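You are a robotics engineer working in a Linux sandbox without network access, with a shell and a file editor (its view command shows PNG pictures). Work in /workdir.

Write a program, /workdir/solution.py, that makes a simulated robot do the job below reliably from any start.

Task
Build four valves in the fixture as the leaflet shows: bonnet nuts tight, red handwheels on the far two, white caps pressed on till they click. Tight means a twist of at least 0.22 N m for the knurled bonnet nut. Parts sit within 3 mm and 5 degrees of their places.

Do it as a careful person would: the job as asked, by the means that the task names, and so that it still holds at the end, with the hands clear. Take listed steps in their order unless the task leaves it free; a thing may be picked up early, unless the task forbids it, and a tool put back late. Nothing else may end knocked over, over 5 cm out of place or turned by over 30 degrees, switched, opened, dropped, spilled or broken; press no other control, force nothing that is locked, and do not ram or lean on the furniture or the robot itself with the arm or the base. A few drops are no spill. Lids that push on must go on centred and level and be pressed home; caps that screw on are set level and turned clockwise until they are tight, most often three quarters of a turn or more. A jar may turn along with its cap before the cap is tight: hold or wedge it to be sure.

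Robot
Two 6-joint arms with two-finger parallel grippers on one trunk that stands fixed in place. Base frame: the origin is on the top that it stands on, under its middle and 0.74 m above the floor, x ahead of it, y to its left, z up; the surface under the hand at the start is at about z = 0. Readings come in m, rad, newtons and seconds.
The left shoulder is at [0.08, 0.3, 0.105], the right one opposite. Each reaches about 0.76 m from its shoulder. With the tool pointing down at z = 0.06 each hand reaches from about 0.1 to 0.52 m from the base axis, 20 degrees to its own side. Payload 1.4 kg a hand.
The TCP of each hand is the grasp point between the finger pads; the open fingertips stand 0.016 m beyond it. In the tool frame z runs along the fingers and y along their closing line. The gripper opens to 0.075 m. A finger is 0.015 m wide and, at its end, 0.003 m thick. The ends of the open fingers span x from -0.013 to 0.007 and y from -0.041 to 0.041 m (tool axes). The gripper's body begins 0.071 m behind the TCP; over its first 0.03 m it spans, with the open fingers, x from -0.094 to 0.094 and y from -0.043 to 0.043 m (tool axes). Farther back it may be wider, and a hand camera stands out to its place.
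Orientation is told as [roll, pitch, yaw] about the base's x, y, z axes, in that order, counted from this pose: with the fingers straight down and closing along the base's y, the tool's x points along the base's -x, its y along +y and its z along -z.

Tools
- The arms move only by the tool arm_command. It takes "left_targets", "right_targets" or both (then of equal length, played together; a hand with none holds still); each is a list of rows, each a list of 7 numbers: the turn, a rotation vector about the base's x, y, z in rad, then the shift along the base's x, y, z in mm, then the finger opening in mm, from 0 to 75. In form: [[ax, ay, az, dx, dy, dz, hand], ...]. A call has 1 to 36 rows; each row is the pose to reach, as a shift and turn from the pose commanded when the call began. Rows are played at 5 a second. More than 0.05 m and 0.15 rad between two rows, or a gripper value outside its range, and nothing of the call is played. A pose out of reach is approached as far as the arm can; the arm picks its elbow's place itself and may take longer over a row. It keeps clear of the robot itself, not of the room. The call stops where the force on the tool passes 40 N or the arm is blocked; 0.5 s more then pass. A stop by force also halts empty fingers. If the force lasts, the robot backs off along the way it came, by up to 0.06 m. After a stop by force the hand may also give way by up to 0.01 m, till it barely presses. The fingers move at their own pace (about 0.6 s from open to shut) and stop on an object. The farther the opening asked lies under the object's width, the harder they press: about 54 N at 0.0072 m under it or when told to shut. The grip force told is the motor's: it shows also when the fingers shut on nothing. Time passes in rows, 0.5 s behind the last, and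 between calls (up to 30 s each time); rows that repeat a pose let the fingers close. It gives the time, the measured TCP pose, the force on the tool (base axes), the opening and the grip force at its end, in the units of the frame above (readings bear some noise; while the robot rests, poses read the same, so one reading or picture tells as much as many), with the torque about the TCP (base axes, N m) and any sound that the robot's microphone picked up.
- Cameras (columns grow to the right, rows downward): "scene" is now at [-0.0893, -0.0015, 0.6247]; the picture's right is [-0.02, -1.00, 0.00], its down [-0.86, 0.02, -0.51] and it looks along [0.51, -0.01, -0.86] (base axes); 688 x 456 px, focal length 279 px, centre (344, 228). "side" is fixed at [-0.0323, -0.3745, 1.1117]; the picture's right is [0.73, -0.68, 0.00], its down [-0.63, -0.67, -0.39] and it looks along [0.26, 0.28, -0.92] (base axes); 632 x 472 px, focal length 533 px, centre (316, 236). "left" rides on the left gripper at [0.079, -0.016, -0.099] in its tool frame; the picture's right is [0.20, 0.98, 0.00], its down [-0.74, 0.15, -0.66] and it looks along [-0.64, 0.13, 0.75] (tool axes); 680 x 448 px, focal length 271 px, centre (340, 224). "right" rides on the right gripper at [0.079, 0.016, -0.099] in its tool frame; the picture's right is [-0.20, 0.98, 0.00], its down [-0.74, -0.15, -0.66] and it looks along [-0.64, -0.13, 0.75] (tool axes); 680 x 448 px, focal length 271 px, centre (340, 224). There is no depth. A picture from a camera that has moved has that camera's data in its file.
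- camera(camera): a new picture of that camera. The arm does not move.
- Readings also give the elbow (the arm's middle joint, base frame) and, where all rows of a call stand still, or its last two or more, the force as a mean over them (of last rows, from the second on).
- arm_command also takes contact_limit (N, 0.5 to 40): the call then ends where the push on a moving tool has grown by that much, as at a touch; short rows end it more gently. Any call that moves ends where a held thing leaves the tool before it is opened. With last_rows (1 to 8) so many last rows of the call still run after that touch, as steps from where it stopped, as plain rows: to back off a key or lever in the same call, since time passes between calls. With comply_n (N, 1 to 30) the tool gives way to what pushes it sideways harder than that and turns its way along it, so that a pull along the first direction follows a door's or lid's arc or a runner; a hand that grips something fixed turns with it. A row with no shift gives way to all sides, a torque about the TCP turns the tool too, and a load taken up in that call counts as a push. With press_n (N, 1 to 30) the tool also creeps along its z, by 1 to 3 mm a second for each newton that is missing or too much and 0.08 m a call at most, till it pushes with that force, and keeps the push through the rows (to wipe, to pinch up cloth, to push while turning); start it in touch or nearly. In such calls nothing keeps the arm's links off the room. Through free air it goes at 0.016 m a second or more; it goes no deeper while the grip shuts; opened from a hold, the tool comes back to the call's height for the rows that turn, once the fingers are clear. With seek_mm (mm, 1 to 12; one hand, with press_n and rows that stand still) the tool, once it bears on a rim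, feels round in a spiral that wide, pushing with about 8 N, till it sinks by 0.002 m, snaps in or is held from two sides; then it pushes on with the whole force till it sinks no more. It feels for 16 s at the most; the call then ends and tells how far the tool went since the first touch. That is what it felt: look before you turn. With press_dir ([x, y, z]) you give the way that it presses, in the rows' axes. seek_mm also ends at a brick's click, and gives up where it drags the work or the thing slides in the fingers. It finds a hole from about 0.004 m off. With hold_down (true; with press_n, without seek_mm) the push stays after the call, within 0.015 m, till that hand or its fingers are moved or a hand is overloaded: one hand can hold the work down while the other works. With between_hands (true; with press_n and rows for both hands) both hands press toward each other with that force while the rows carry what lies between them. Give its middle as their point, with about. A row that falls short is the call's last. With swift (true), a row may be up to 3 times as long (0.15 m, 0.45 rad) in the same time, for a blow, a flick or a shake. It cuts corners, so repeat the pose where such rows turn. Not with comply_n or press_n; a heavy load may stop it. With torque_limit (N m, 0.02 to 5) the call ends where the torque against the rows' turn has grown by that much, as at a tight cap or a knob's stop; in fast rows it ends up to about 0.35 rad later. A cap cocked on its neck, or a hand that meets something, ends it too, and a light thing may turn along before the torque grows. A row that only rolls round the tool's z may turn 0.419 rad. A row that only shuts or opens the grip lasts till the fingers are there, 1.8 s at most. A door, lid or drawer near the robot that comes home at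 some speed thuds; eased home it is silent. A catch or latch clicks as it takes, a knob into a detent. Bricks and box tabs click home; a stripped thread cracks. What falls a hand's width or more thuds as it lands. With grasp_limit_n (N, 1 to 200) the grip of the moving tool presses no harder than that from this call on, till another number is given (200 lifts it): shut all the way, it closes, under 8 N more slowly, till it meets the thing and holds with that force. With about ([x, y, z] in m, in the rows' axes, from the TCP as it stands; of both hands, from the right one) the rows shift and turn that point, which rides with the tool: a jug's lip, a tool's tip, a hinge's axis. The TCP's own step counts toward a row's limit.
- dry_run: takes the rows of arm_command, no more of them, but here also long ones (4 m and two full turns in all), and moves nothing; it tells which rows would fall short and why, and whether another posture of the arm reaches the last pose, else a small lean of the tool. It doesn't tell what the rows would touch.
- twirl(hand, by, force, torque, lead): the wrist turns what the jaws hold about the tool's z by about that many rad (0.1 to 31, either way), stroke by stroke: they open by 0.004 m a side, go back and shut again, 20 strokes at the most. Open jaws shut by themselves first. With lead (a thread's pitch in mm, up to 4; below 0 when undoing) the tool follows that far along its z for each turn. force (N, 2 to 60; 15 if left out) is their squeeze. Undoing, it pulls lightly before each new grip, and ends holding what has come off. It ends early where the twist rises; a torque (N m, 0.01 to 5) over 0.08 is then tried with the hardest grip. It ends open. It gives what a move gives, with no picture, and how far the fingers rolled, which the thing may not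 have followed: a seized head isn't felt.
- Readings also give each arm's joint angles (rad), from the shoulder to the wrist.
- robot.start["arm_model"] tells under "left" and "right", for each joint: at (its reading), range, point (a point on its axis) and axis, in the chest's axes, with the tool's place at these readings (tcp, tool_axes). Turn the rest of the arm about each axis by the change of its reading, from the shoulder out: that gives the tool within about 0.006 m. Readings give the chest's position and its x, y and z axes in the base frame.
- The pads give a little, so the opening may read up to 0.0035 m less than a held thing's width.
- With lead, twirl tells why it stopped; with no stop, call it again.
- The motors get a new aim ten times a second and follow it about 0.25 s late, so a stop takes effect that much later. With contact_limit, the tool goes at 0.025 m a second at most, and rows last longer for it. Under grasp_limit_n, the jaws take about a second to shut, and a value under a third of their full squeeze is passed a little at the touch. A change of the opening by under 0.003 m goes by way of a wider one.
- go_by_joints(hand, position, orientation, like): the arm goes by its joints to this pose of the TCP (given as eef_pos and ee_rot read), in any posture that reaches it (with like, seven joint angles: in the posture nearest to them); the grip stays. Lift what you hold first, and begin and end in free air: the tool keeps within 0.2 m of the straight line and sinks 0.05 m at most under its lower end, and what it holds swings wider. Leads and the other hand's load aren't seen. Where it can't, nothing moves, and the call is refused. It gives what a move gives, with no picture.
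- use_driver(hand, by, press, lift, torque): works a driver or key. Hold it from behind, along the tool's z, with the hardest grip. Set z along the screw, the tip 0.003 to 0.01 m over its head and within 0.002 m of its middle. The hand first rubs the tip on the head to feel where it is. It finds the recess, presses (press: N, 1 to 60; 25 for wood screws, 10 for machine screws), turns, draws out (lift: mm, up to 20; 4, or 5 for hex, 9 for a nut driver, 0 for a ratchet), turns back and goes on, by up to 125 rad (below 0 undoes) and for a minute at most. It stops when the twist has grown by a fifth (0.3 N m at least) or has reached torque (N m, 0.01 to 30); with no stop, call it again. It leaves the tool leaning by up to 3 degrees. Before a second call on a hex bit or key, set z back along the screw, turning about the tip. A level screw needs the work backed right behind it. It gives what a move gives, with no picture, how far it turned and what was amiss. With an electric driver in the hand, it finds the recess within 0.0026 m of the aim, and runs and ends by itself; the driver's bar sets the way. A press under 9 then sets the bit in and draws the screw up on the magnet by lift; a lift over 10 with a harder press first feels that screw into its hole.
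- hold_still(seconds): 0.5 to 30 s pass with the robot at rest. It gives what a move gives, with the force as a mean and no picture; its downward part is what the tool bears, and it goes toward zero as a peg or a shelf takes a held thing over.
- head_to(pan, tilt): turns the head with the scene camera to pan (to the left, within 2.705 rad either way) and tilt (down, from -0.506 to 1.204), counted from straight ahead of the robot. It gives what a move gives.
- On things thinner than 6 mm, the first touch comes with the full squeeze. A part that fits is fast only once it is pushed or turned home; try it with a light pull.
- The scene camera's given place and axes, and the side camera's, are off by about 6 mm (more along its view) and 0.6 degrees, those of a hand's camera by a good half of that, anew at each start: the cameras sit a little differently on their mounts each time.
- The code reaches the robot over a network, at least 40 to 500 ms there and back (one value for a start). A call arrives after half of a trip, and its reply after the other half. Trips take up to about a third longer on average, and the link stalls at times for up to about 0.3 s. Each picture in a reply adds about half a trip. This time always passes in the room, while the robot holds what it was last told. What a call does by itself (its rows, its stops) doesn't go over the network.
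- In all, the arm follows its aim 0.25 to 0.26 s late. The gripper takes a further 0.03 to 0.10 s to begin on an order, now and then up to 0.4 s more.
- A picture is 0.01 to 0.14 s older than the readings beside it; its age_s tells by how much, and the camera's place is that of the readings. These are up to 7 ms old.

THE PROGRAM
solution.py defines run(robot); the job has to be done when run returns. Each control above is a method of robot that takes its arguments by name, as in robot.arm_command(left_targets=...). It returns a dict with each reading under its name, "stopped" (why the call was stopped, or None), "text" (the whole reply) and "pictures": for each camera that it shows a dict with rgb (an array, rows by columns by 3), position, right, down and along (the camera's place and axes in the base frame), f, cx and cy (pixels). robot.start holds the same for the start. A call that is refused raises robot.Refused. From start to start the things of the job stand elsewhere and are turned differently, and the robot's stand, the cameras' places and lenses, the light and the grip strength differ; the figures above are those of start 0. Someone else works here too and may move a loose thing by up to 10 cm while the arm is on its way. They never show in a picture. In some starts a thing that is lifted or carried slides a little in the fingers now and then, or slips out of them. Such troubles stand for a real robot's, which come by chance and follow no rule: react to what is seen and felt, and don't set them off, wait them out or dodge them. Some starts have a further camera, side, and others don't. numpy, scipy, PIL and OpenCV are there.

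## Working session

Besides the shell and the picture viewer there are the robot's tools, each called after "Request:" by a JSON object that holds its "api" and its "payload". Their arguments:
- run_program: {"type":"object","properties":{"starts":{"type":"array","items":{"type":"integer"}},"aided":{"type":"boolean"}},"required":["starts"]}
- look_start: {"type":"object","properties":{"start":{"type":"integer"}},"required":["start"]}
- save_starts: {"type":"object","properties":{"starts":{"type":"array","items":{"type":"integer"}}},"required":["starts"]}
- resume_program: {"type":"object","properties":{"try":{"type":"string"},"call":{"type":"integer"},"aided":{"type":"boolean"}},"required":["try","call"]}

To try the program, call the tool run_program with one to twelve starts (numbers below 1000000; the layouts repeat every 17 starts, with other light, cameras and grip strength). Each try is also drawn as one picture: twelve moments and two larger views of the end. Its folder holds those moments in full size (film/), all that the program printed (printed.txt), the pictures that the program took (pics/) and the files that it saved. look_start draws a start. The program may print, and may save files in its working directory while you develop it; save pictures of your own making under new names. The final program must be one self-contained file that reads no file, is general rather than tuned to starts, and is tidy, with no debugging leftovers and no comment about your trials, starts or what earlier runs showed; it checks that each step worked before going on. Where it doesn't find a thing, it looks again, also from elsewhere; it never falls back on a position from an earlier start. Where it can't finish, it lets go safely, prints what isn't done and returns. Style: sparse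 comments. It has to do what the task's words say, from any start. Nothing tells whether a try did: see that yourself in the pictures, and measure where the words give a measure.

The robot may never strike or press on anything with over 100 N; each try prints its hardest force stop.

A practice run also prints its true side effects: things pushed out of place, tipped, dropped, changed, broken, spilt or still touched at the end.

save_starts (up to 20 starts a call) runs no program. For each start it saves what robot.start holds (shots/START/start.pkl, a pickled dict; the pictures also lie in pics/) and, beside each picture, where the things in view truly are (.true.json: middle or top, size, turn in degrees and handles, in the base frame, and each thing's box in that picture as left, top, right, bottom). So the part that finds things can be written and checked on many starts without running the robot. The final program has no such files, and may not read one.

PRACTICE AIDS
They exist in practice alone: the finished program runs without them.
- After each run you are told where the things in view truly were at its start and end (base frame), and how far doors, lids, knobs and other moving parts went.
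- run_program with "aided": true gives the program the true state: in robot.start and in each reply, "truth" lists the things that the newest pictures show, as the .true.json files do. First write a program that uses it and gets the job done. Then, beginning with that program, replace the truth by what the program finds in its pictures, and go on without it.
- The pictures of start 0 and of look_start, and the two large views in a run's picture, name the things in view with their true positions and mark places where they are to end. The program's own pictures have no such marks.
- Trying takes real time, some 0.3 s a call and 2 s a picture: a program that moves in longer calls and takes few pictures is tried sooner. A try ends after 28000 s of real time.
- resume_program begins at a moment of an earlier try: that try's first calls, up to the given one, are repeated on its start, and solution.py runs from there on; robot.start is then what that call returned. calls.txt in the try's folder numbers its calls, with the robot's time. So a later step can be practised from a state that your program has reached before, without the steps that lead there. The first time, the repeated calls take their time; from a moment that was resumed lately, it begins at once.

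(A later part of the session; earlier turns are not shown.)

```bash
cd /workdir && md5sum solution.py tmp/final_027.py && wc -l solution.py && python3 tmp/lint.py; grep -n "open(\|DEV\|truth\|pickle\|imwrite" solution.py | head
```

```text
84b1c5ac7efc50520391cbd28366138b  solution.py
84b1c5ac7efc50520391cbd28366138b  tmp/final_027.py
1884 solution.py
unused top run
unused local fit_mount eye
1884 lines; longest [126, 126, 126, 127, 127, 127, 127, 127, 128, 128, 128, 128] over130 0
```

Request:
{"api": "run_program", "payload": {"starts": [212,213,214,215,216,217,218,219,220,221,222,223], "aided": false}}

```text
start 212: the program ran to its end; ended at 1565 s after 850 calls; force stops 0; side effects: none; picture: runs/028_start212/film.png
truly, at the start (base frame, m): nickel-plated valve body middle [0.14, 0.43, 0.025], turned 28.0 degrees; valve spindle middle [0.502, 0.334, 0.032], turned 140.0 degrees; red handwheel middle [0.444, 0.016, 0.007], turned 13.0 degrees; nickel-plated valve body middle [0.17, 0.313, 0.025], turned -166.0 degrees; valve spindle middle [0.49, 0.45, 0.032], turned -157.0 degrees; red handwheel middle [0.384, -0.28, 0.007], turned -134.0 degrees; nickel-plated valve body middle [0.219, -0.218, 0.025], turned 147.0 degrees; valve spindle middle [0.457, 0.148, 0.032], turned 56.0 degrees; blue handwheel middle [0.567, -0.317, 0.007], turned 140.0 degrees; nickel-plated valve body middle [0.18, -0.046, 0.025], turned -69.0 degrees; valve spindle middle [0.455, 0.199, 0.032], turned -119.0 degrees; blue handwheel middle [0.512, -0.066, 0.007], turned -50.0 degrees; knurled bonnet nut middle [0.129, 0.124, 0.009], turned -5.0 degrees; white spindle cap middle [0.189, 0.239, 0.007], turned -7.0 degrees; knurled bonnet nut middle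 [0.599, -0.134, 0.009], turned -125.0 degrees; white spindle cap middle [0.52, 0.179, 0.007], turned 17.0 degrees
truly, at the end (base frame, m): nickel-plated valve body middle [0.358, 0.095, 0.039], turned -91.0 degrees; red handwheel middle [0.369, 0.205, 0.09], turned 0.0 degrees; nickel-plated valve body middle [0.357, 0.206, 0.039], turned -90.0 degrees; valve spindle middle [0.275, 0.095, 0.075], turned 140.0 degrees; red handwheel middle [0.37, 0.095, 0.09], turned -89.0 degrees; nickel-plated valve body middle [0.262, 0.205, 0.039], turned -92.0 degrees; valve spindle middle [0.369, 0.206, 0.075], turned 110.0 degrees; blue handwheel middle [0.274, 0.095, 0.09], turned -174.0 degrees; nickel-plated valve body middle [0.262, 0.095, 0.039], turned -91.0 degrees; valve spindle middle [0.37, 0.095, 0.075], turned 168.0 degrees; blue handwheel middle [0.274, 0.205, 0.09], turned 60.0 degrees; knurled bonnet nut middle [0.274, 0.205, 0.066], turned 144.0 degrees; white spindle cap middle [0.37, 0.095, 0.104], turned 53.0 degrees; knurled bonnet nut middle [0.37, 0.095, 0.066], turned 156.0 degrees; white spindle cap middle [0.369, 0.206, 0.104], turned 64.0 degrees; knurled bonnet nut middle [0.274, 0.095, 0.066], turned -82.0 degrees
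body: done
spindle: done
nut: done
red wheel: done
blue wheel: done
cap: done

start 213: the program ran to its end; ended at 1749 s after 1063 calls; force stops 0; side effects: none; picture: runs/028_start213/film.png
truly, at the start (base frame, m): nickel-plated valve body middle [0.328, 0.23, 0.025], turned 166.0 degrees; valve spindle middle [0.474, -0.043, 0.032], turned -15.0 degrees; red handwheel middle [0.505, -0.332, 0.007], turned -61.0 degrees; nickel-plated valve body middle [0.121, 0.005, 0.025], turned -154.0 degrees; valve spindle middle [0.53, -0.042, 0.032], turned -149.0 degrees; red handwheel middle [0.121, -0.486, 0.007], turned -43.0 degrees; nickel-plated valve body middle [0.503, -0.237, 0.025], turned -47.0 degrees; valve spindle middle [0.204, -0.087, 0.032], turned -122.0 degrees; blue handwheel middle [0.379, -0.73, 0.007], turned -24.0 degrees; nickel-plated valve body middle [0.161, -0.365, 0.025], turned -92.0 degrees; valve spindle middle [0.275, -0.033, 0.032], turned -98.0 degrees; blue handwheel middle [0.355, -0.559, 0.007], turned -125.0 degrees; knurled bonnet nut middle [0.429, -0.122, 0.009], turned 177.0 degrees; white spindle cap middle [0.175, -0.172, 0.007], turned 26.0 degrees; knurled bonnet nut middle [0.356, -0.45, 0.009], turned -78.0 degrees; white spindle cap middle [0.414, -0.042, 0.007], turned 144.0 degrees
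truly, at the end (base frame, m): nickel-plated valve body middle [0.358, -0.195, 0.039], turned -91.0 degrees; valve spindle middle [0.37, -0.305, 0.075], turned -14.0 degrees; red handwheel middle [0.369, -0.195, 0.09], turned -75.0 degrees; nickel-plated valve body middle [0.262, -0.195, 0.039], turned -91.0 degrees; valve spindle middle [0.37, -0.195, 0.075], turned -150.0 degrees; red handwheel middle [0.369, -0.305, 0.09], turned -28.0 degrees; nickel-plated valve body middle [0.262, -0.305, 0.039], turned -91.0 degrees; valve spindle middle [0.275, -0.305, 0.075], turned 175.0 degrees; blue handwheel middle [0.273, -0.195, 0.09], turned 35.0 degrees; nickel-plated valve body middle [0.358, -0.305, 0.039], turned -92.0 degrees; valve spindle middle [0.274, -0.195, 0.075], turned -101.0 degrees; blue handwheel middle [0.274, -0.305, 0.09], turned -95.0 degrees; knurled bonnet nut middle [0.274, -0.195, 0.066], turned -6.0 degrees; white spindle cap middle [0.275, -0.305, 0.104], turned -78.0 degrees; knurled bonnet nut middle [0.37, -0.305, 0.066], turned 101.0 degrees; white spindle cap middle [0.274, -0.195, 0.104], turned 159.0 degrees
the part is not where it was seen; trying again
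the nut does not go into its seat; trying again
body: done
spindle: done
nut: done
red wheel: done
blue wheel: done
cap: done

start 214: the program ran to its end; ended at 1783 s after 1167 calls; force stops 0; side effects: none; picture: runs/028_start214/film.png
truly, at the start (base frame, m): nickel-plated valve body middle [0.153, 0.04, 0.025], turned 96.0 degrees; valve spindle middle [0.401, 0.153, 0.032], turned 66.0 degrees; red handwheel middle [0.405, -0.41, 0.007], turned 153.0 degrees; nickel-plated valve body middle [0.491, 0.072, 0.025], turned -35.0 degrees; valve spindle middle [0.506, -0.248, 0.032], turned -91.0 degrees; red handwheel middle [0.378, -0.684, 0.007], turned -124.0 degrees; nickel-plated valve body middle [0.155, -0.418, 0.025], turned 45.0 degrees; valve spindle middle [0.229, 0.191, 0.032], turned -97.0 degrees; blue handwheel middle [0.477, -0.68, 0.007], turned -104.0 degrees; nickel-plated valve body middle [0.127, -0.532, 0.025], turned -33.0 degrees; valve spindle middle [0.033, -0.14, 0.015], turned 6.0 degrees; blue handwheel middle [0.38, -0.504, 0.007], turned -131.0 degrees; knurled bonnet nut middle [0.175, -0.123, 0.009], turned -135.0 degrees; white spindle cap middle [0.258, -0.071, 0.007], turned -173.0 degrees; knurled bonnet nut middle [0.506, -0.319, 0.009], turned 120.0 degrees; white spindle cap middle [0.495, -0.129, 0.007], turned -98.0 degrees
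truly, at the end (base frame, m): nickel-plated valve body middle [0.262, -0.305, 0.039], turned -91.0 degrees; valve spindle middle [0.37, -0.305, 0.075], turned 5.0 degrees; red handwheel middle [0.37, -0.304, 0.09], turned -176.0 degrees; nickel-plated valve body middle [0.358, -0.195, 0.039], turned -91.0 degrees; valve spindle middle [0.274, -0.306, 0.075], turned -99.0 degrees; red handwheel middle [0.37, -0.195, 0.09], turned -64.0 degrees; nickel-plated valve body middle [0.262, -0.195, 0.039], turned -91.0 degrees; valve spindle middle [0.273, -0.196, 0.075], turned -141.0 degrees; blue handwheel middle [0.274, -0.196, 0.09], turned -43.0 degrees; nickel-plated valve body middle [0.358, -0.305, 0.039], turned -91.0 degrees; valve spindle middle [0.37, -0.195, 0.075], turned -46.0 degrees; blue handwheel middle [0.274, -0.305, 0.09], turned -101.0 degrees; knurled bonnet nut middle [0.274, -0.196, 0.066], turned 58.0 degrees; white spindle cap middle [0.273, -0.196, 0.104], turned 158.0 degrees; knurled bonnet nut middle [0.274, -0.305, 0.066], turned -123.0 degrees; white spindle cap middle [0.274, -0.306, 0.104], turned -100.0 degrees
the nut does not go into its seat; trying again
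body: done
spindle: done
nut: done
red wheel: done
blue wheel: done
cap: done

start 215: the program ran to its end; ended at 1389 s after 842 calls; force stops 0; side effects: none; picture: runs/028_start215/film.png
truly, at the start (base frame, m): nickel-plated valve body middle [0.341, 0.48, 0.025], turned 177.0 degrees; valve spindle middle [0.167, 0.013, 0.032], turned 175.0 degrees; red handwheel middle [0.442, -0.014, 0.007], turned -11.0 degrees; nickel-plated valve body middle [0.501, 0.394, 0.025], turned -116.0 degrees; valve spindle middle [0.506, 0.307, 0.032], turned -131.0 degrees; red handwheel middle [0.523, -0.249, 0.007], turned -61.0 degrees; nickel-plated valve body middle [0.214, -0.217, 0.025], turned 151.0 degrees; valve spindle middle [0.268, 0.23, 0.032], turned 59.0 degrees; blue handwheel middle [0.431, -0.435, 0.007], turned -25.0 degrees; nickel-plated valve body middle [0.271, -0.357, 0.025], turned -14.0 degrees; valve spindle middle [0.42, 0.191, 0.032], turned -135.0 degrees; blue handwheel middle [0.344, -0.133, 0.007], turned 179.0 degrees; knurled bonnet nut middle [0.521, -0.013, 0.009], turned -134.0 degrees; white spindle cap middle [0.103, 0.168, 0.007], turned 145.0 degrees; knurled bonnet nut middle [0.458, 0.108, 0.009], turned 44.0 degrees; white spindle cap middle [0.522, 0.058, 0.007], turned -56.0 degrees
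truly, at the end (base frame, m): nickel-plated valve body middle [0.358, 0.105, 0.039], turned -92.0 degrees; valve spindle middle [0.274, -0.006, 0.075], turned 168.0 degrees; red handwheel middle [0.369, 0.105, 0.09], turned -56.0 degrees; nickel-plated valve body middle [0.262, 0.105, 0.039], turned -91.0 degrees; valve spindle middle [0.274, 0.105, 0.075], turned -162.0 degrees; red handwheel middle [0.37, -0.005, 0.09], turned -45.0 degrees; nickel-plated valve body middle [0.262, -0.005, 0.039], turned -92.0 degrees; valve spindle middle [0.37, -0.005, 0.075], turned 30.0 degrees; blue handwheel middle [0.274, -0.007, 0.09], turned 5.0 degrees; nickel-plated valve body middle [0.358, -0.005, 0.039], turned -91.0 degrees; valve spindle middle [0.369, 0.105, 0.075], turned -171.0 degrees; blue handwheel middle [0.273, 0.105, 0.09], turned 150.0 degrees; knurled bonnet nut middle [0.37, 0.105, 0.066], turned 29.0 degrees; white spindle cap middle [0.37, -0.005, 0.104], turned 130.0 degrees; knurled bonnet nut middle [0.274, 0.105, 0.066], turned -156.0 degrees; white spindle cap middle [0.369, 0.105, 0.104], turned -26.0 degrees
the body slipped out of the fingers; trying again
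the spindle has shifted in the fingers; trying again
body: done
spindle: done
nut: done
red wheel: done
blue wheel: done
cap: done

start 216: the program ran to its end; ended at 1394 s after 868 calls; force stops 0; side effects: none; picture: runs/028_start216/film.png
truly, at the start (base frame, m): nickel-plated valve body middle [0.151, 0.237, 0.025], turned 105.0 degrees; valve spindle middle [0.461, 0.261, 0.032], turned -18.0 degrees; red handwheel middle [0.417, -0.085, 0.007], turned 97.0 degrees; nickel-plated valve body middle [0.127, 0.05, 0.025], turned -130.0 degrees; valve spindle middle [0.269, 0.333, 0.032], turned 20.0 degrees; red handwheel middle [0.462, -0.221, 0.007], turned 101.0 degrees; nickel-plated valve body middle [0.295, -0.15, 0.025], turned -55.0 degrees; valve spindle middle [0.303, 0.249, 0.032], turned -91.0 degrees; blue handwheel middle [0.41, -0.42, 0.007], turned -170.0 degrees; nickel-plated valve body middle [0.18, -0.341, 0.025], turned -48.0 degrees; valve spindle middle [0.571, 0.279, 0.032], turned -119.0 degrees; blue handwheel middle [0.197, -0.219, 0.007], turned 144.0 degrees; knurled bonnet nut middle [0.13, -0.081, 0.009], turned 106.0 degrees; white spindle cap middle [0.463, 0.115, 0.007], turned 147.0 degrees; knurled bonnet nut middle [0.506, -0.003, 0.009], turned 161.0 degrees; white spindle cap middle [0.453, 0.06, 0.007], turned 99.0 degrees
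truly, at the end (base frame, m): nickel-plated valve body middle [0.358, 0.105, 0.039], turned -91.0 degrees; valve spindle middle [0.273, -0.005, 0.075], turned -34.0 degrees; red handwheel middle [0.369, 0.106, 0.09], turned 82.0 degrees; nickel-plated valve body middle [0.262, 0.105, 0.039], turned -92.0 degrees; valve spindle middle [0.274, 0.105, 0.075], turned -35.0 degrees; red handwheel middle [0.369, -0.006, 0.09], turned 131.0 degrees; nickel-plated valve body middle [0.262, -0.005, 0.039], turned -91.0 degrees; valve spindle middle [0.37, 0.105, 0.075], turned -128.0 degrees; blue handwheel middle [0.274, -0.005, 0.09], turned -125.0 degrees; nickel-plated valve body middle [0.358, -0.006, 0.039], turned -92.0 degrees; valve spindle middle [0.37, -0.007, 0.075], turned -138.0 degrees; blue handwheel middle [0.273, 0.105, 0.09], turned -126.0 degrees; knurled bonnet nut middle [0.274, 0.105, 0.066], turned -46.0 degrees; white spindle cap middle [0.274, 0.105, 0.104], turned 178.0 degrees; knurled bonnet nut middle [0.37, 0.105, 0.066], turned -51.0 degrees; white spindle cap middle [0.37, -0.007, 0.104], turned 129.0 degrees
the cap is not between the fingers; trying again
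body: done
spindle: done
nut: done
red wheel: done
blue wheel: done
cap: done

start 217: the program ran to its end; ended at 1525 s after 998 calls; force stops 0; side effects: none; picture: runs/028_start217/film.png
truly, at the start (base frame, m): nickel-plated valve body middle [0.49, 0.286, 0.025], turned 19.0 degrees; valve spindle middle [0.413, 0.127, 0.032], turned -65.0 degrees; red handwheel middle [0.336, -0.177, 0.007], turned -176.0 degrees; nickel-plated valve body middle [0.237, 0.319, 0.025], turned -24.0 degrees; valve spindle middle [0.176, 0.411, 0.032], turned 60.0 degrees; red handwheel middle [0.168, -0.343, 0.007], turned 89.0 degrees; nickel-plated valve body middle [0.11, 0.03, 0.025], turned -29.0 degrees; valve spindle middle [0.191, 0.137, 0.032], turned -172.0 degrees; blue handwheel middle [0.346, -0.386, 0.007], turned 166.0 degrees; nickel-plated valve body middle [0.181, -0.256, 0.025], turned -49.0 degrees; valve spindle middle [0.41, 0.449, 0.032], turned 109.0 degrees; blue handwheel middle [0.485, -0.129, 0.007], turned -91.0 degrees; knurled bonnet nut middle [0.145, -0.067, 0.009], turned -61.0 degrees; white spindle cap middle [0.484, 0.4, 0.007], turned 102.0 degrees; knurled bonnet nut middle [0.17, -0.148, 0.009], turned 120.0 degrees; white spindle cap middle [0.526, 0.126, 0.007], turned 50.0 degrees
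truly, at the end (base frame, m): nickel-plated valve body middle [0.262, -0.005, 0.039], turned -91.0 degrees; valve spindle middle [0.37, -0.005, 0.075], turned -97.0 degrees; red handwheel middle [0.37, -0.004, 0.09], turned -147.0 degrees; nickel-plated valve body middle [0.262, 0.105, 0.039], turned -92.0 degrees; valve spindle middle [0.274, 0.105, 0.075], turned -79.0 degrees; red handwheel middle [0.37, 0.105, 0.09], turned -151.0 degrees; nickel-plated valve body middle [0.358, -0.005, 0.039], turned -91.0 degrees; valve spindle middle [0.273, -0.005, 0.075], turned -145.0 degrees; blue handwheel middle [0.273, -0.005, 0.09], turned -149.0 degrees; nickel-plated valve body middle [0.358, 0.105, 0.039], turned -92.0 degrees; valve spindle middle [0.37, 0.104, 0.075], turned 56.0 degrees; blue handwheel middle [0.274, 0.105, 0.09], turned -76.0 degrees; knurled bonnet nut middle [0.37, 0.104, 0.066], turned 27.0 degrees; white spindle cap middle [0.274, 0.105, 0.104], turned 56.0 degrees; knurled bonnet nut middle [0.274, 0.105, 0.066], turned -47.0 degrees; white spindle cap middle [0.37, -0.005, 0.104], turned 35.0 degrees
the nut is not between the fingers; trying again
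the nut does not go into its seat; trying again
body: done
spindle: done
nut: done
red wheel: done
blue wheel: done
cap: done

start 218: the program ran to its end; ended at 1363 s after 801 calls; force stops 0; side effects: none; picture: runs/028_start218/film.png
truly, at the start (base frame, m): nickel-plated valve body middle [0.248, 0.48, 0.025], turned -34.0 degrees; valve spindle middle [0.521, 0.445, 0.032], turned 1.0 degrees; red handwheel middle [0.571, -0.087, 0.007], turned -126.0 degrees; nickel-plated valve body middle [0.183, 0.268, 0.025], turned 176.0 degrees; valve spindle middle [0.428, 0.265, 0.032], turned -4.0 degrees; red handwheel middle [0.354, -0.26, 0.007], turned -34.0 degrees; nickel-plated valve body middle [0.513, 0.151, 0.025], turned 70.0 degrees; valve spindle middle [0.163, 0.153, 0.032], turned -74.0 degrees; blue handwheel middle [0.413, -0.382, 0.007], turned 170.0 degrees; nickel-plated valve body middle [0.245, -0.167, 0.025], turned 175.0 degrees; valve spindle middle [0.324, 0.547, 0.032], turned 9.0 degrees; blue handwheel middle [0.426, -0.077, 0.007], turned -89.0 degrees; knurled bonnet nut middle [0.498, -0.007, 0.009], turned 38.0 degrees; white spindle cap middle [0.515, 0.269, 0.007], turned 131.0 degrees; knurled bonnet nut middle [0.162, -0.042, 0.009], turned -68.0 degrees; white spindle cap middle [0.411, 0.523, 0.007], turned -92.0 degrees
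truly, at the end (base frame, m): nickel-plated valve body middle [0.262, 0.155, 0.039], turned -91.0 degrees; valve spindle middle [0.274, 0.044, 0.075], turned -62.0 degrees; red handwheel middle [0.37, 0.155, 0.09], turned 24.0 degrees; nickel-plated valve body middle [0.358, 0.045, 0.039], turned -92.0 degrees; valve spindle middle [0.274, 0.155, 0.075], turned -41.0 degrees; red handwheel middle [0.37, 0.045, 0.09], turned 11.0 degrees; nickel-plated valve body middle [0.262, 0.045, 0.039], turned -92.0 degrees; valve spindle middle [0.37, 0.046, 0.075], turned 29.0 degrees; blue handwheel middle [0.273, 0.044, 0.09], turned -129.0 degrees; nickel-plated valve body middle [0.358, 0.155, 0.039], turned -92.0 degrees; valve spindle middle [0.37, 0.156, 0.075], turned -37.0 degrees; blue handwheel middle [0.274, 0.156, 0.09], turned -73.0 degrees; knurled bonnet nut middle [0.37, 0.155, 0.066], turned -140.0 degrees; white spindle cap middle [0.274, 0.155, 0.104], turned 101.0 degrees; knurled bonnet nut middle [0.274, 0.155, 0.066], turned 169.0 degrees; white spindle cap middle [0.37, 0.156, 0.104], turned -136.0 degrees
the spindle slipped out of the fingers; trying again
the fingers did not close on the nut; trying again
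body: done
spindle: done
nut: done
red wheel: done
blue wheel: done
cap: done

start 219: the program ran to its end; ended at 2006 s after 1007 calls; force stops 0; side effects: none; picture: runs/028_start219/film.png
truly, at the start (base frame, m): nickel-plated valve body middle [0.244, 0.163, 0.025], turned -112.0 degrees; valve spindle middle [0.138, -0.031, 0.032], turned 166.0 degrees; red handwheel middle [0.45, -0.297, 0.007], turned -68.0 degrees; nickel-plated valve body middle [0.15, -0.174, 0.025], turned 82.0 degrees; valve spindle middle [0.201, -0.062, 0.032], turned 4.0 degrees; red handwheel middle [0.087, -0.488, 0.007], turned -117.0 degrees; nickel-plated valve body middle [0.386, -0.527, 0.025], turned -9.0 degrees; valve spindle middle [0.2, 0.046, 0.032], turned -7.0 degrees; blue handwheel middle [0.281, -0.506, 0.007], turned -107.0 degrees; nickel-plated valve body middle [0.638, -0.516, 0.025], turned 40.0 degrees; valve spindle middle [0.257, 0.062, 0.032], turned -26.0 degrees; blue handwheel middle [0.488, -0.371, 0.007], turned 97.0 degrees; knurled bonnet nut middle [0.373, -0.303, 0.009], turned -169.0 degrees; white spindle cap middle [0.223, 0.002, 0.007], turned 174.0 degrees; knurled bonnet nut middle [0.16, -0.259, 0.009], turned 177.0 degrees; white spindle cap middle [0.423, 0.271, 0.007], turned 175.0 degrees
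truly, at the end (base frame, m): nickel-plated valve body middle [0.358, -0.206, 0.039], turned -91.0 degrees; valve spindle middle [0.273, -0.207, 0.075], turned 133.0 degrees; red handwheel middle [0.369, -0.096, 0.09], turned -39.0 degrees; nickel-plated valve body middle [0.262, -0.095, 0.039], turned -91.0 degrees; valve spindle middle [0.274, -0.096, 0.075], turned 44.0 degrees; red handwheel middle [0.37, -0.206, 0.09], turned -72.0 degrees; nickel-plated valve body middle [0.262, -0.206, 0.039], turned -92.0 degrees; valve spindle middle [0.37, -0.206, 0.075], turned -101.0 degrees; blue handwheel middle [0.273, -0.207, 0.09], turned -62.0 degrees; nickel-plated valve body middle [0.358, -0.096, 0.039], turned -91.0 degrees; valve spindle middle [0.37, -0.096, 0.075], turned -83.0 degrees; blue handwheel middle [0.274, -0.096, 0.09], turned 126.0 degrees; knurled bonnet nut middle [0.37, -0.206, 0.066], turned 8.0 degrees; white spindle cap middle [0.273, -0.207, 0.104], turned 128.0 degrees; knurled bonnet nut middle [0.37, -0.096, 0.066], turned 27.0 degrees; white spindle cap middle [0.274, -0.096, 0.104], turned 85.0 degrees
the body slipped out of the fingers; trying again
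the part is not where it was seen; trying again
the body slipped out of the fingers; trying again
body: done
spindle: done
nut: done
red wheel: done
blue wheel: done
cap: done

start 220: the program ran to its end; ended at 1411 s after 889 calls; force stops 0; side effects: none; picture: runs/028_start220/film.png
truly, at the start (base frame, m): nickel-plated valve body middle [0.302, 0.197, 0.025], turned -2.0 degrees; valve spindle middle [0.522, 0.067, 0.032], turned 139.0 degrees; red handwheel middle [0.462, -0.244, 0.007], turned 17.0 degrees; nickel-plated valve body middle [0.145, -0.16, 0.025], turned -8.0 degrees; valve spindle middle [0.238, 0.02, 0.032], turned -10.0 degrees; red handwheel middle [0.287, -0.62, 0.007], turned -123.0 degrees; nickel-plated valve body middle [0.204, -0.333, 0.025], turned 63.0 degrees; valve spindle middle [0.277, -0.033, 0.032], turned 126.0 degrees; blue handwheel middle [0.589, -0.588, 0.007], turned -107.0 degrees; nickel-plated valve body middle [0.119, -0.451, 0.025], turned 147.0 degrees; valve spindle middle [0.42, 0.029, 0.037], turned 88.0 degrees; blue handwheel middle [0.45, -0.416, 0.007], turned -118.0 degrees; knurled bonnet nut middle [0.287, -0.409, 0.009], turned 134.0 degrees; white spindle cap middle [0.377, 0.172, 0.007], turned 24.0 degrees; knurled bonnet nut middle [0.453, -0.094, 0.009], turned -171.0 degrees; white spindle cap middle [0.057, 0.065, 0.007], turned 18.0 degrees
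truly, at the end (base frame, m): nickel-plated valve body middle [0.358, -0.205, 0.039], turned -91.0 degrees; valve spindle middle [0.275, -0.095, 0.075], turned 99.0 degrees; red handwheel middle [0.369, -0.095, 0.09], turned 17.0 degrees; nickel-plated valve body middle [0.262, -0.095, 0.039], turned -91.0 degrees; valve spindle middle [0.274, -0.205, 0.075], turned -34.0 degrees; red handwheel middle [0.369, -0.205, 0.09], turned -63.0 degrees; nickel-plated valve body middle [0.358, -0.095, 0.039], turned -91.0 degrees; valve spindle middle [0.369, -0.205, 0.075], turned 71.0 degrees; blue handwheel middle [0.274, -0.096, 0.09], turned -46.0 degrees; nickel-plated valve body middle [0.262, -0.205, 0.039], turned -91.0 degrees; valve spindle middle [0.369, -0.095, 0.075], turned 107.0 degrees; blue handwheel middle [0.274, -0.205, 0.09], turned -103.0 degrees; knurled bonnet nut middle [0.37, -0.206, 0.066], turned -19.0 degrees; white spindle cap middle [0.369, -0.095, 0.104], turned -35.0 degrees; knurled bonnet nut middle [0.37, -0.095, 0.066], turned 52.0 degrees; white spindle cap middle [0.369, -0.205, 0.104], turned 3.0 degrees
body: done
spindle: done
nut: done
red wheel: done
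blue wheel: done
cap: done

start 221: the program ran to its end; ended at 1410 s after 773 calls; force stops 0; side effects: none; picture: runs/028_start221/film.png
truly, at the start (base frame, m): nickel-plated valve body middle [0.154, 0.183, 0.025], turned 84.0 degrees; valve spindle middle [0.23, 0.155, 0.032], turned -124.0 degrees; red handwheel middle [0.504, -0.164, 0.007], turned -139.0 degrees; nickel-plated valve body middle [0.507, 0.026, 0.025], turned -171.0 degrees; valve spindle middle [0.149, -0.073, 0.032], turned 61.0 degrees; red handwheel middle [0.428, -0.568, 0.007], turned 162.0 degrees; nickel-plated valve body middle [0.215, -0.239, 0.025], turned 51.0 degrees; valve spindle middle [0.305, 0.235, 0.032], turned 175.0 degrees; blue handwheel middle [0.407, -0.482, 0.007], turned -148.0 degrees; nickel-plated valve body middle [0.561, -0.4, 0.025], turned 163.0 degrees; valve spindle middle [0.432, 0.195, 0.032], turned -13.0 degrees; blue handwheel middle [0.473, -0.246, 0.007], turned 26.0 degrees; knurled bonnet nut middle [0.149, -0.138, 0.009], turned -115.0 degrees; white spindle cap middle [0.341, 0.38, 0.007], turned 129.0 degrees; knurled bonnet nut middle [0.351, -0.222, 0.009], turned 127.0 degrees; white spindle cap middle [0.141, 0.283, 0.007], turned 174.0 degrees
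truly, at the end (base frame, m): nickel-plated valve body middle [0.358, 0.005, 0.039], turned -91.0 degrees; valve spindle middle [0.274, 0.005, 0.075], turned -156.0 degrees; red handwheel middle [0.369, -0.105, 0.09], turned -153.0 degrees; nickel-plated valve body middle [0.262, 0.005, 0.039], turned -91.0 degrees; valve spindle middle [0.37, 0.005, 0.075], turned 119.0 degrees; red handwheel middle [0.37, 0.005, 0.09], turned -93.0 degrees; nickel-plated valve body middle [0.358, -0.105, 0.039], turned -91.0 degrees; valve spindle middle [0.37, -0.105, 0.075], turned 130.0 degrees; blue handwheel middle [0.274, 0.005, 0.09], turned -108.0 degrees; nickel-plated valve body middle [0.262, -0.105, 0.039], turned -91.0 degrees; valve spindle middle [0.274, -0.105, 0.075], turned -34.0 degrees; blue handwheel middle [0.274, -0.105, 0.09], turned 26.0 degrees; knurled bonnet nut middle [0.274, 0.005, 0.066], turned 77.0 degrees; white spindle cap middle [0.37, 0.005, 0.104], turned 83.0 degrees; knurled bonnet nut middle [0.37, 0.005, 0.066], turned -15.0 degrees; white spindle cap middle [0.37, -0.105, 0.104], turned 128.0 degrees
the part is not where it was seen; trying again
body: done
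spindle: done
nut: done
red wheel: done
blue wheel: done
cap: done

start 222: the program ran to its end; ended at 1951 s after 897 calls; force stops 0; side effects: none; picture: runs/028_start222/film.png
truly, at the start (base frame, m): nickel-plated valve body middle [0.484, 0.385, 0.025], turned -83.0 degrees; valve spindle middle [0.22, 0.519, 0.032], turned -30.0 degrees; red handwheel middle [0.324, -0.056, 0.007], turned 78.0 degrees; nickel-plated valve body middle [0.411, -0.028, 0.025], turned -99.0 degrees; valve spindle middle [0.411, 0.34, 0.032], turned -153.0 degrees; red handwheel middle [0.503, -0.23, 0.007], turned 5.0 degrees; nickel-plated valve body middle [0.065, 0.112, 0.025], turned -145.0 degrees; valve spindle middle [0.22, 0.395, 0.032], turned 97.0 degrees; blue handwheel middle [0.427, -0.331, 0.007], turned 127.0 degrees; nickel-plated valve body middle [0.027, -0.15, 0.025], turned 105.0 degrees; valve spindle middle [0.279, 0.539, 0.032], turned 68.0 degrees; blue handwheel middle [0.427, -0.164, 0.007], turned -68.0 degrees; knurled bonnet nut middle [0.209, -0.143, 0.009], turned 146.0 degrees; white spindle cap middle [0.36, 0.517, 0.007], turned -34.0 degrees; knurled bonnet nut middle [0.091, -0.051, 0.009], turned -114.0 degrees; white spindle cap middle [0.401, 0.226, 0.007], turned 88.0 degrees
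truly, at the end (base frame, m): nickel-plated valve body middle [0.212, 0.155, 0.039], turned -92.0 degrees; valve spindle middle [0.32, 0.044, 0.075], turned -126.0 degrees; red handwheel middle [0.32, 0.155, 0.09], turned 78.0 degrees; nickel-plated valve body middle [0.212, 0.045, 0.039], turned -91.0 degrees; valve spindle middle [0.32, 0.155, 0.075], turned 168.0 degrees; red handwheel middle [0.32, 0.044, 0.09], turned 65.0 degrees; nickel-plated valve body middle [0.308, 0.155, 0.039], turned -92.0 degrees; valve spindle middle [0.224, 0.156, 0.075], turned -9.0 degrees; blue handwheel middle [0.224, 0.044, 0.09], turned 169.0 degrees; nickel-plated valve body middle [0.308, 0.045, 0.039], turned -91.0 degrees; valve spindle middle [0.224, 0.044, 0.075], turned -25.0 degrees; blue handwheel middle [0.224, 0.155, 0.09], turned -34.0 degrees; knurled bonnet nut middle [0.32, 0.155, 0.066], turned -52.0 degrees; white spindle cap middle [0.32, 0.155, 0.104], turned -124.0 degrees; knurled bonnet nut middle [0.224, 0.155, 0.066], turned -42.0 degrees; white spindle cap middle [0.224, 0.156, 0.104], turned 73.0 degrees
the body slipped out of the fingers; trying again
the nut slipped out of the fingers; trying again
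the nut slipped out of the fingers; trying again
the blue wheel is not between the fingers; trying again
body: done
spindle: done
nut: done
red wheel: done
blue wheel: done
cap: done

start 223: the program ran to its end; ended at 1518 s after 783 calls; force stops 0; side effects: none; picture: runs/028_start223/film.png
truly, at the start (base frame, m): nickel-plated valve body middle [0.233, 0.406, 0.025], turned -165.0 degrees; valve spindle middle [0.471, 0.112, 0.032], turned -110.0 degrees; red handwheel middle [0.448, -0.085, 0.007], turned 16.0 degrees; nickel-plated valve body middle [0.09, 0.14, 0.025], turned -26.0 degrees; valve spindle middle [0.401, 0.498, 0.032], turned -129.0 degrees; red handwheel middle [0.231, -0.274, 0.007], turned 7.0 degrees; nickel-plated valve body middle [0.213, -0.162, 0.025], turned -43.0 degrees; valve spindle middle [0.46, 0.174, 0.032], turned -93.0 degrees; blue handwheel middle [0.461, -0.397, 0.007], turned -157.0 degrees; nickel-plated valve body middle [0.162, -0.049, 0.025], turned 117.0 degrees; valve spindle middle [0.524, 0.305, 0.032], turned -142.0 degrees; blue handwheel middle [0.438, -0.221, 0.007], turned 113.0 degrees; knurled bonnet nut middle [0.503, 0.002, 0.009], turned -87.0 degrees; white spindle cap middle [0.178, 0.225, 0.007], turned -69.0 degrees; knurled bonnet nut middle [0.309, -0.104, 0.009], turned 66.0 degrees; white spindle cap middle [0.502, 0.219, 0.007], turned -77.0 degrees
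truly, at the end (base frame, m): nickel-plated valve body middle [0.357, 0.106, 0.039], turned -90.0 degrees; valve spindle middle [0.37, -0.005, 0.075], turned -113.0 degrees; red handwheel middle [0.369, 0.106, 0.09], turned 45.0 degrees; nickel-plated valve body middle [0.358, -0.005, 0.039], turned -91.0 degrees; valve spindle middle [0.274, 0.105, 0.075], turned 142.0 degrees; red handwheel middle [0.37, -0.005, 0.09], turned 82.0 degrees; nickel-plated valve body middle [0.262, -0.006, 0.039], turned -92.0 degrees; valve spindle middle [0.274, -0.006, 0.075], turned -150.0 degrees; blue handwheel middle [0.274, 0.104, 0.09], turned -96.0 degrees; nickel-plated valve body middle [0.262, 0.105, 0.039], turned -91.0 degrees; valve spindle middle [0.369, 0.106, 0.075], turned -167.0 degrees; blue handwheel middle [0.274, -0.006, 0.09], turned 114.0 degrees; knurled bonnet nut middle [0.369, 0.106, 0.066], turned 63.0 degrees; white spindle cap middle [0.274, 0.105, 0.104], turned -144.0 degrees; knurled bonnet nut middle [0.274, 0.105, 0.066], turned -72.0 degrees; white spindle cap middle [0.369, 0.106, 0.104], turned -90.0 degrees
body: done
spindle: done
nut: done
red wheel: done
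blue wheel: done
cap: done
```

```bash
cd /workdir && cat tmp/ends.py && python3 tmp/ends.py 028 && ls runs/028_start212 runs/028_start212/film
```

```text
import sys,glob,cv2,numpy as np,os
tiles=[]
for r in sorted(glob.glob(f'/workdir/runs/{sys.argv[1]}_start*')):
    p=sorted(glob.glob(r+'/pics/*.png'),key=lambda f:int(os.path.basename(f).split('_')[0]))[-1]
    a=cv2.resize(cv2.imread(p)[:300,100:600],(400,240),interpolation=cv2.INTER_AREA)
    f=cv2.imread(sorted(glob.glob(r+'/film/*'))[11]).astype(int)
    red=(f[...,2]>1.9*f[...,1])&(f[...,2]>90); red=cv2.morphologyEx(red.astype(np.uint8),cv2.MORPH_OPEN,np.ones((3,3)))
    n,l,s,c=cv2.connectedComponentsWithStats(red); k=np.argsort(-s[1:,4])[:2]+1; x,y=c[k].mean(0)
    b=cv2.resize(cv2.getRectSubPix(f.astype(np.uint8),(110,110),(x,y+28)),(240,240),interpolation=cv2.INTER_CUBIC)
    t=np.hstack([b,a]); cv2.putText(t,r.split('start')[1],(3,16),0,0.55,(0,255,255),2); tiles.append(t)
while len(tiles)%3: tiles.append(tiles[0]*0)
cv2.imwrite('/workdir/tmp/m.png',np.vstack([np.hstack(tiles[i:i+3]) for i in range(0,len(tiles),3)]))
runs/028_start212:
calls.txt
film
film.png
pics
printed.txt
solution.py

runs/028_start212/film:
00_0s.png
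01_37s.png
02_82s.png
03_142s.png
04_235s.png
05_372s.png
06_510s.png
07_707s.png
08_871s.png
09_1079s.png
10_1271s.png
11_1565s.png
```

View /workdir/tmp/m.png

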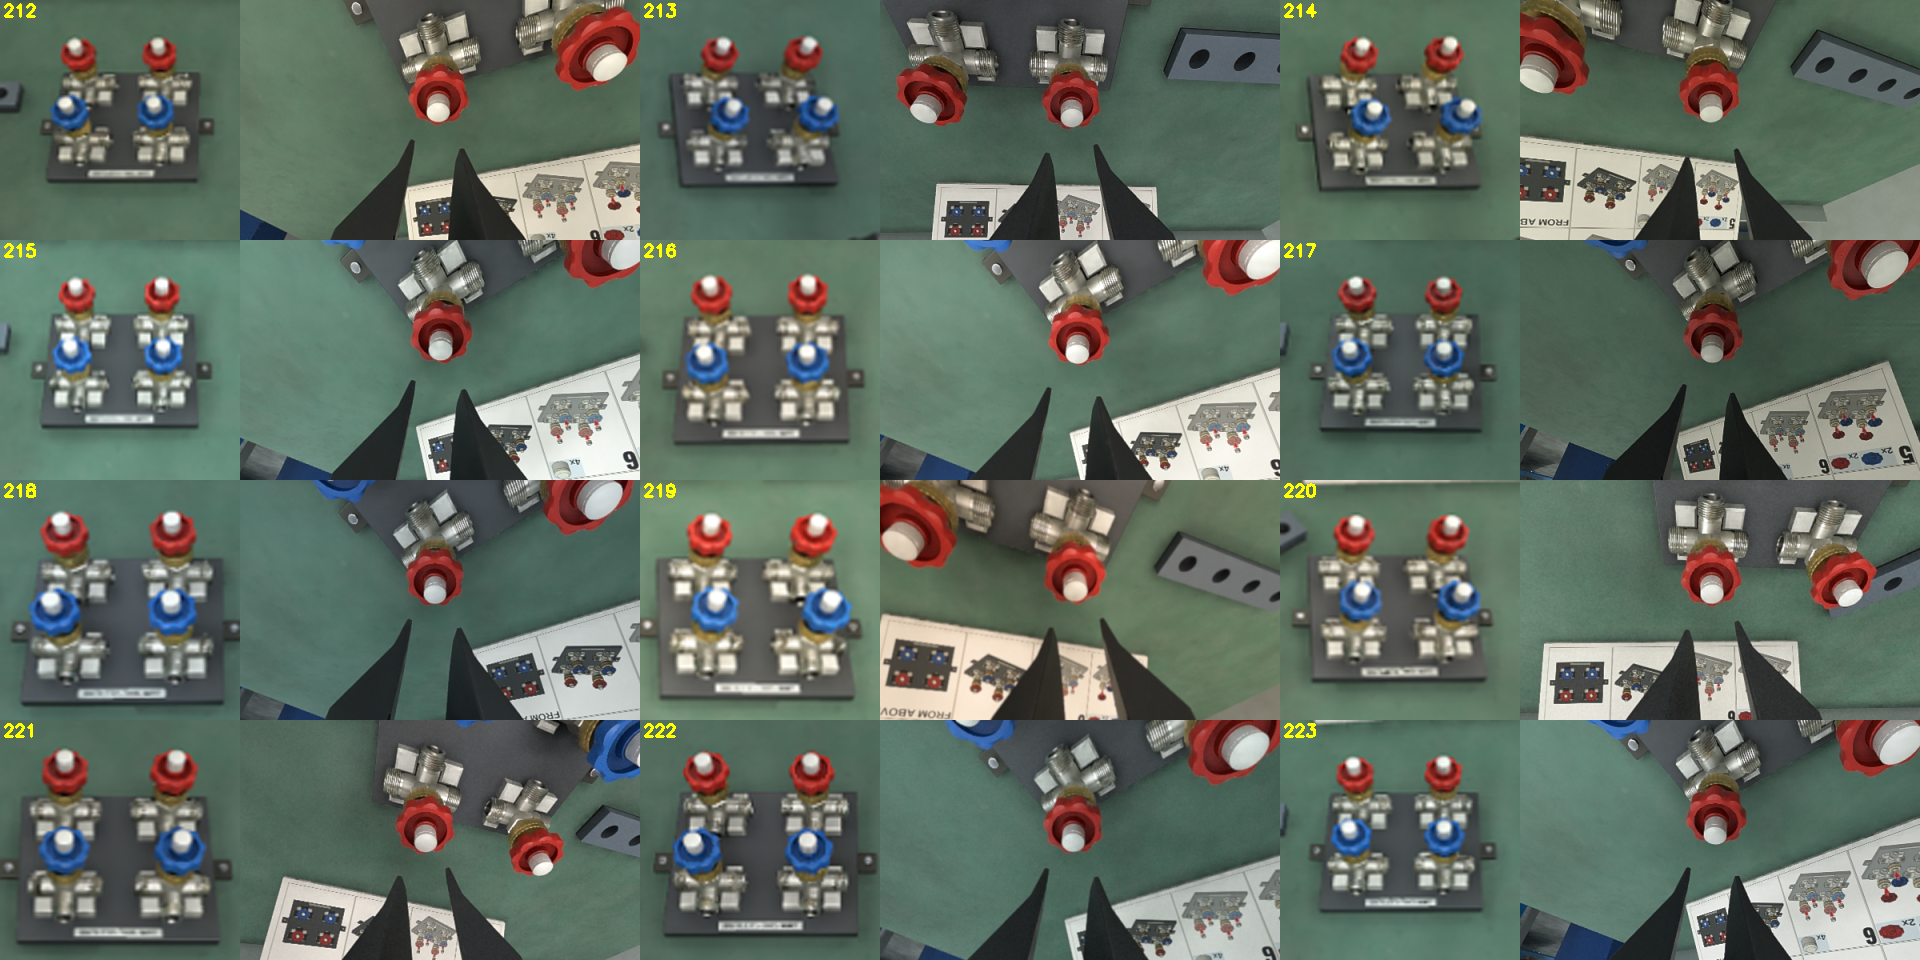

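```bash
cd /workdir && md5sum solution.py runs/02[78]_start*/solution.py | cut -c1-32 | sort | uniq -c
echo; cat runs/02[78]_start*/printed.txt | sort | uniq -c | sort -rn
for k in "slipped out" "shifted in" "does not go into" "not between\|did not close" "not where" "trying again"; do echo "$k: events $(cat runs/02[78]_start*/printed.txt | grep -c "$k"), tries $(grep -l "$k" runs/02[78]_start*/printed.txt | wc -l)"; done
echo; sed -n 1,6p runs/028_start222/calls.txt | cut -c1-220; grep -n -i "click" solution.py | head -20
```

```text
     25 84b1c5ac7efc50520391cbd28366138b

     24 spindle: done
     24 red wheel: done
     24 nut: done
     24 cap: done
     24 body: done
     24 blue wheel: done
      8 the nut does not go into its seat; trying again
      6 the part is not where it was seen; trying again
      5 the body slipped out of the fingers; trying again
      4 the red wheel is not between the fingers; trying again
      2 the spindle has shifted in the fingers; trying again
      2 the nut slipped out of the fingers; trying again
      1 the spindle slipped out of the fingers; trying again
      1 the nut is not between the fingers; trying again
      1 the fingers did not close on the nut; trying again
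      1 the cap is not between the fingers; trying again
      1 the blue wheel is not between the fingers; trying again
slipped out: events 8, tries 5
shifted in: events 2, tries 2
does not go into: events 8, tries 8
not between\|did not close: events 8, tries 6
not where: events 6, tries 6
trying again: events 32, tries 16

1 2.5 s arm_command
2 2.9 s camera
3 6.1 s arm_command
4 8.5 s arm_command
5 11.2 s arm_command
6 11.7 s camera
837:        self.clicked, self.barred = False, []
847:        for sound in re.findall("snap|click|pop", str(reply.get("heard"))):
848:            self.clicked = sound != "pop"
1655:    """Pushes the held cap straight down, harder each time, until it clicks."""
1659:        if not arm.clicked and gap(apply(arm.T, foot), place) < 0.003:
1661:    if not arm.clicked:
1662:        raise Trouble("the cap does not click")
1756:    arm.clicked = False
1763:    if not (seated(arm, nest) or (thing.kind == "cap" and arm.clicked)):
```

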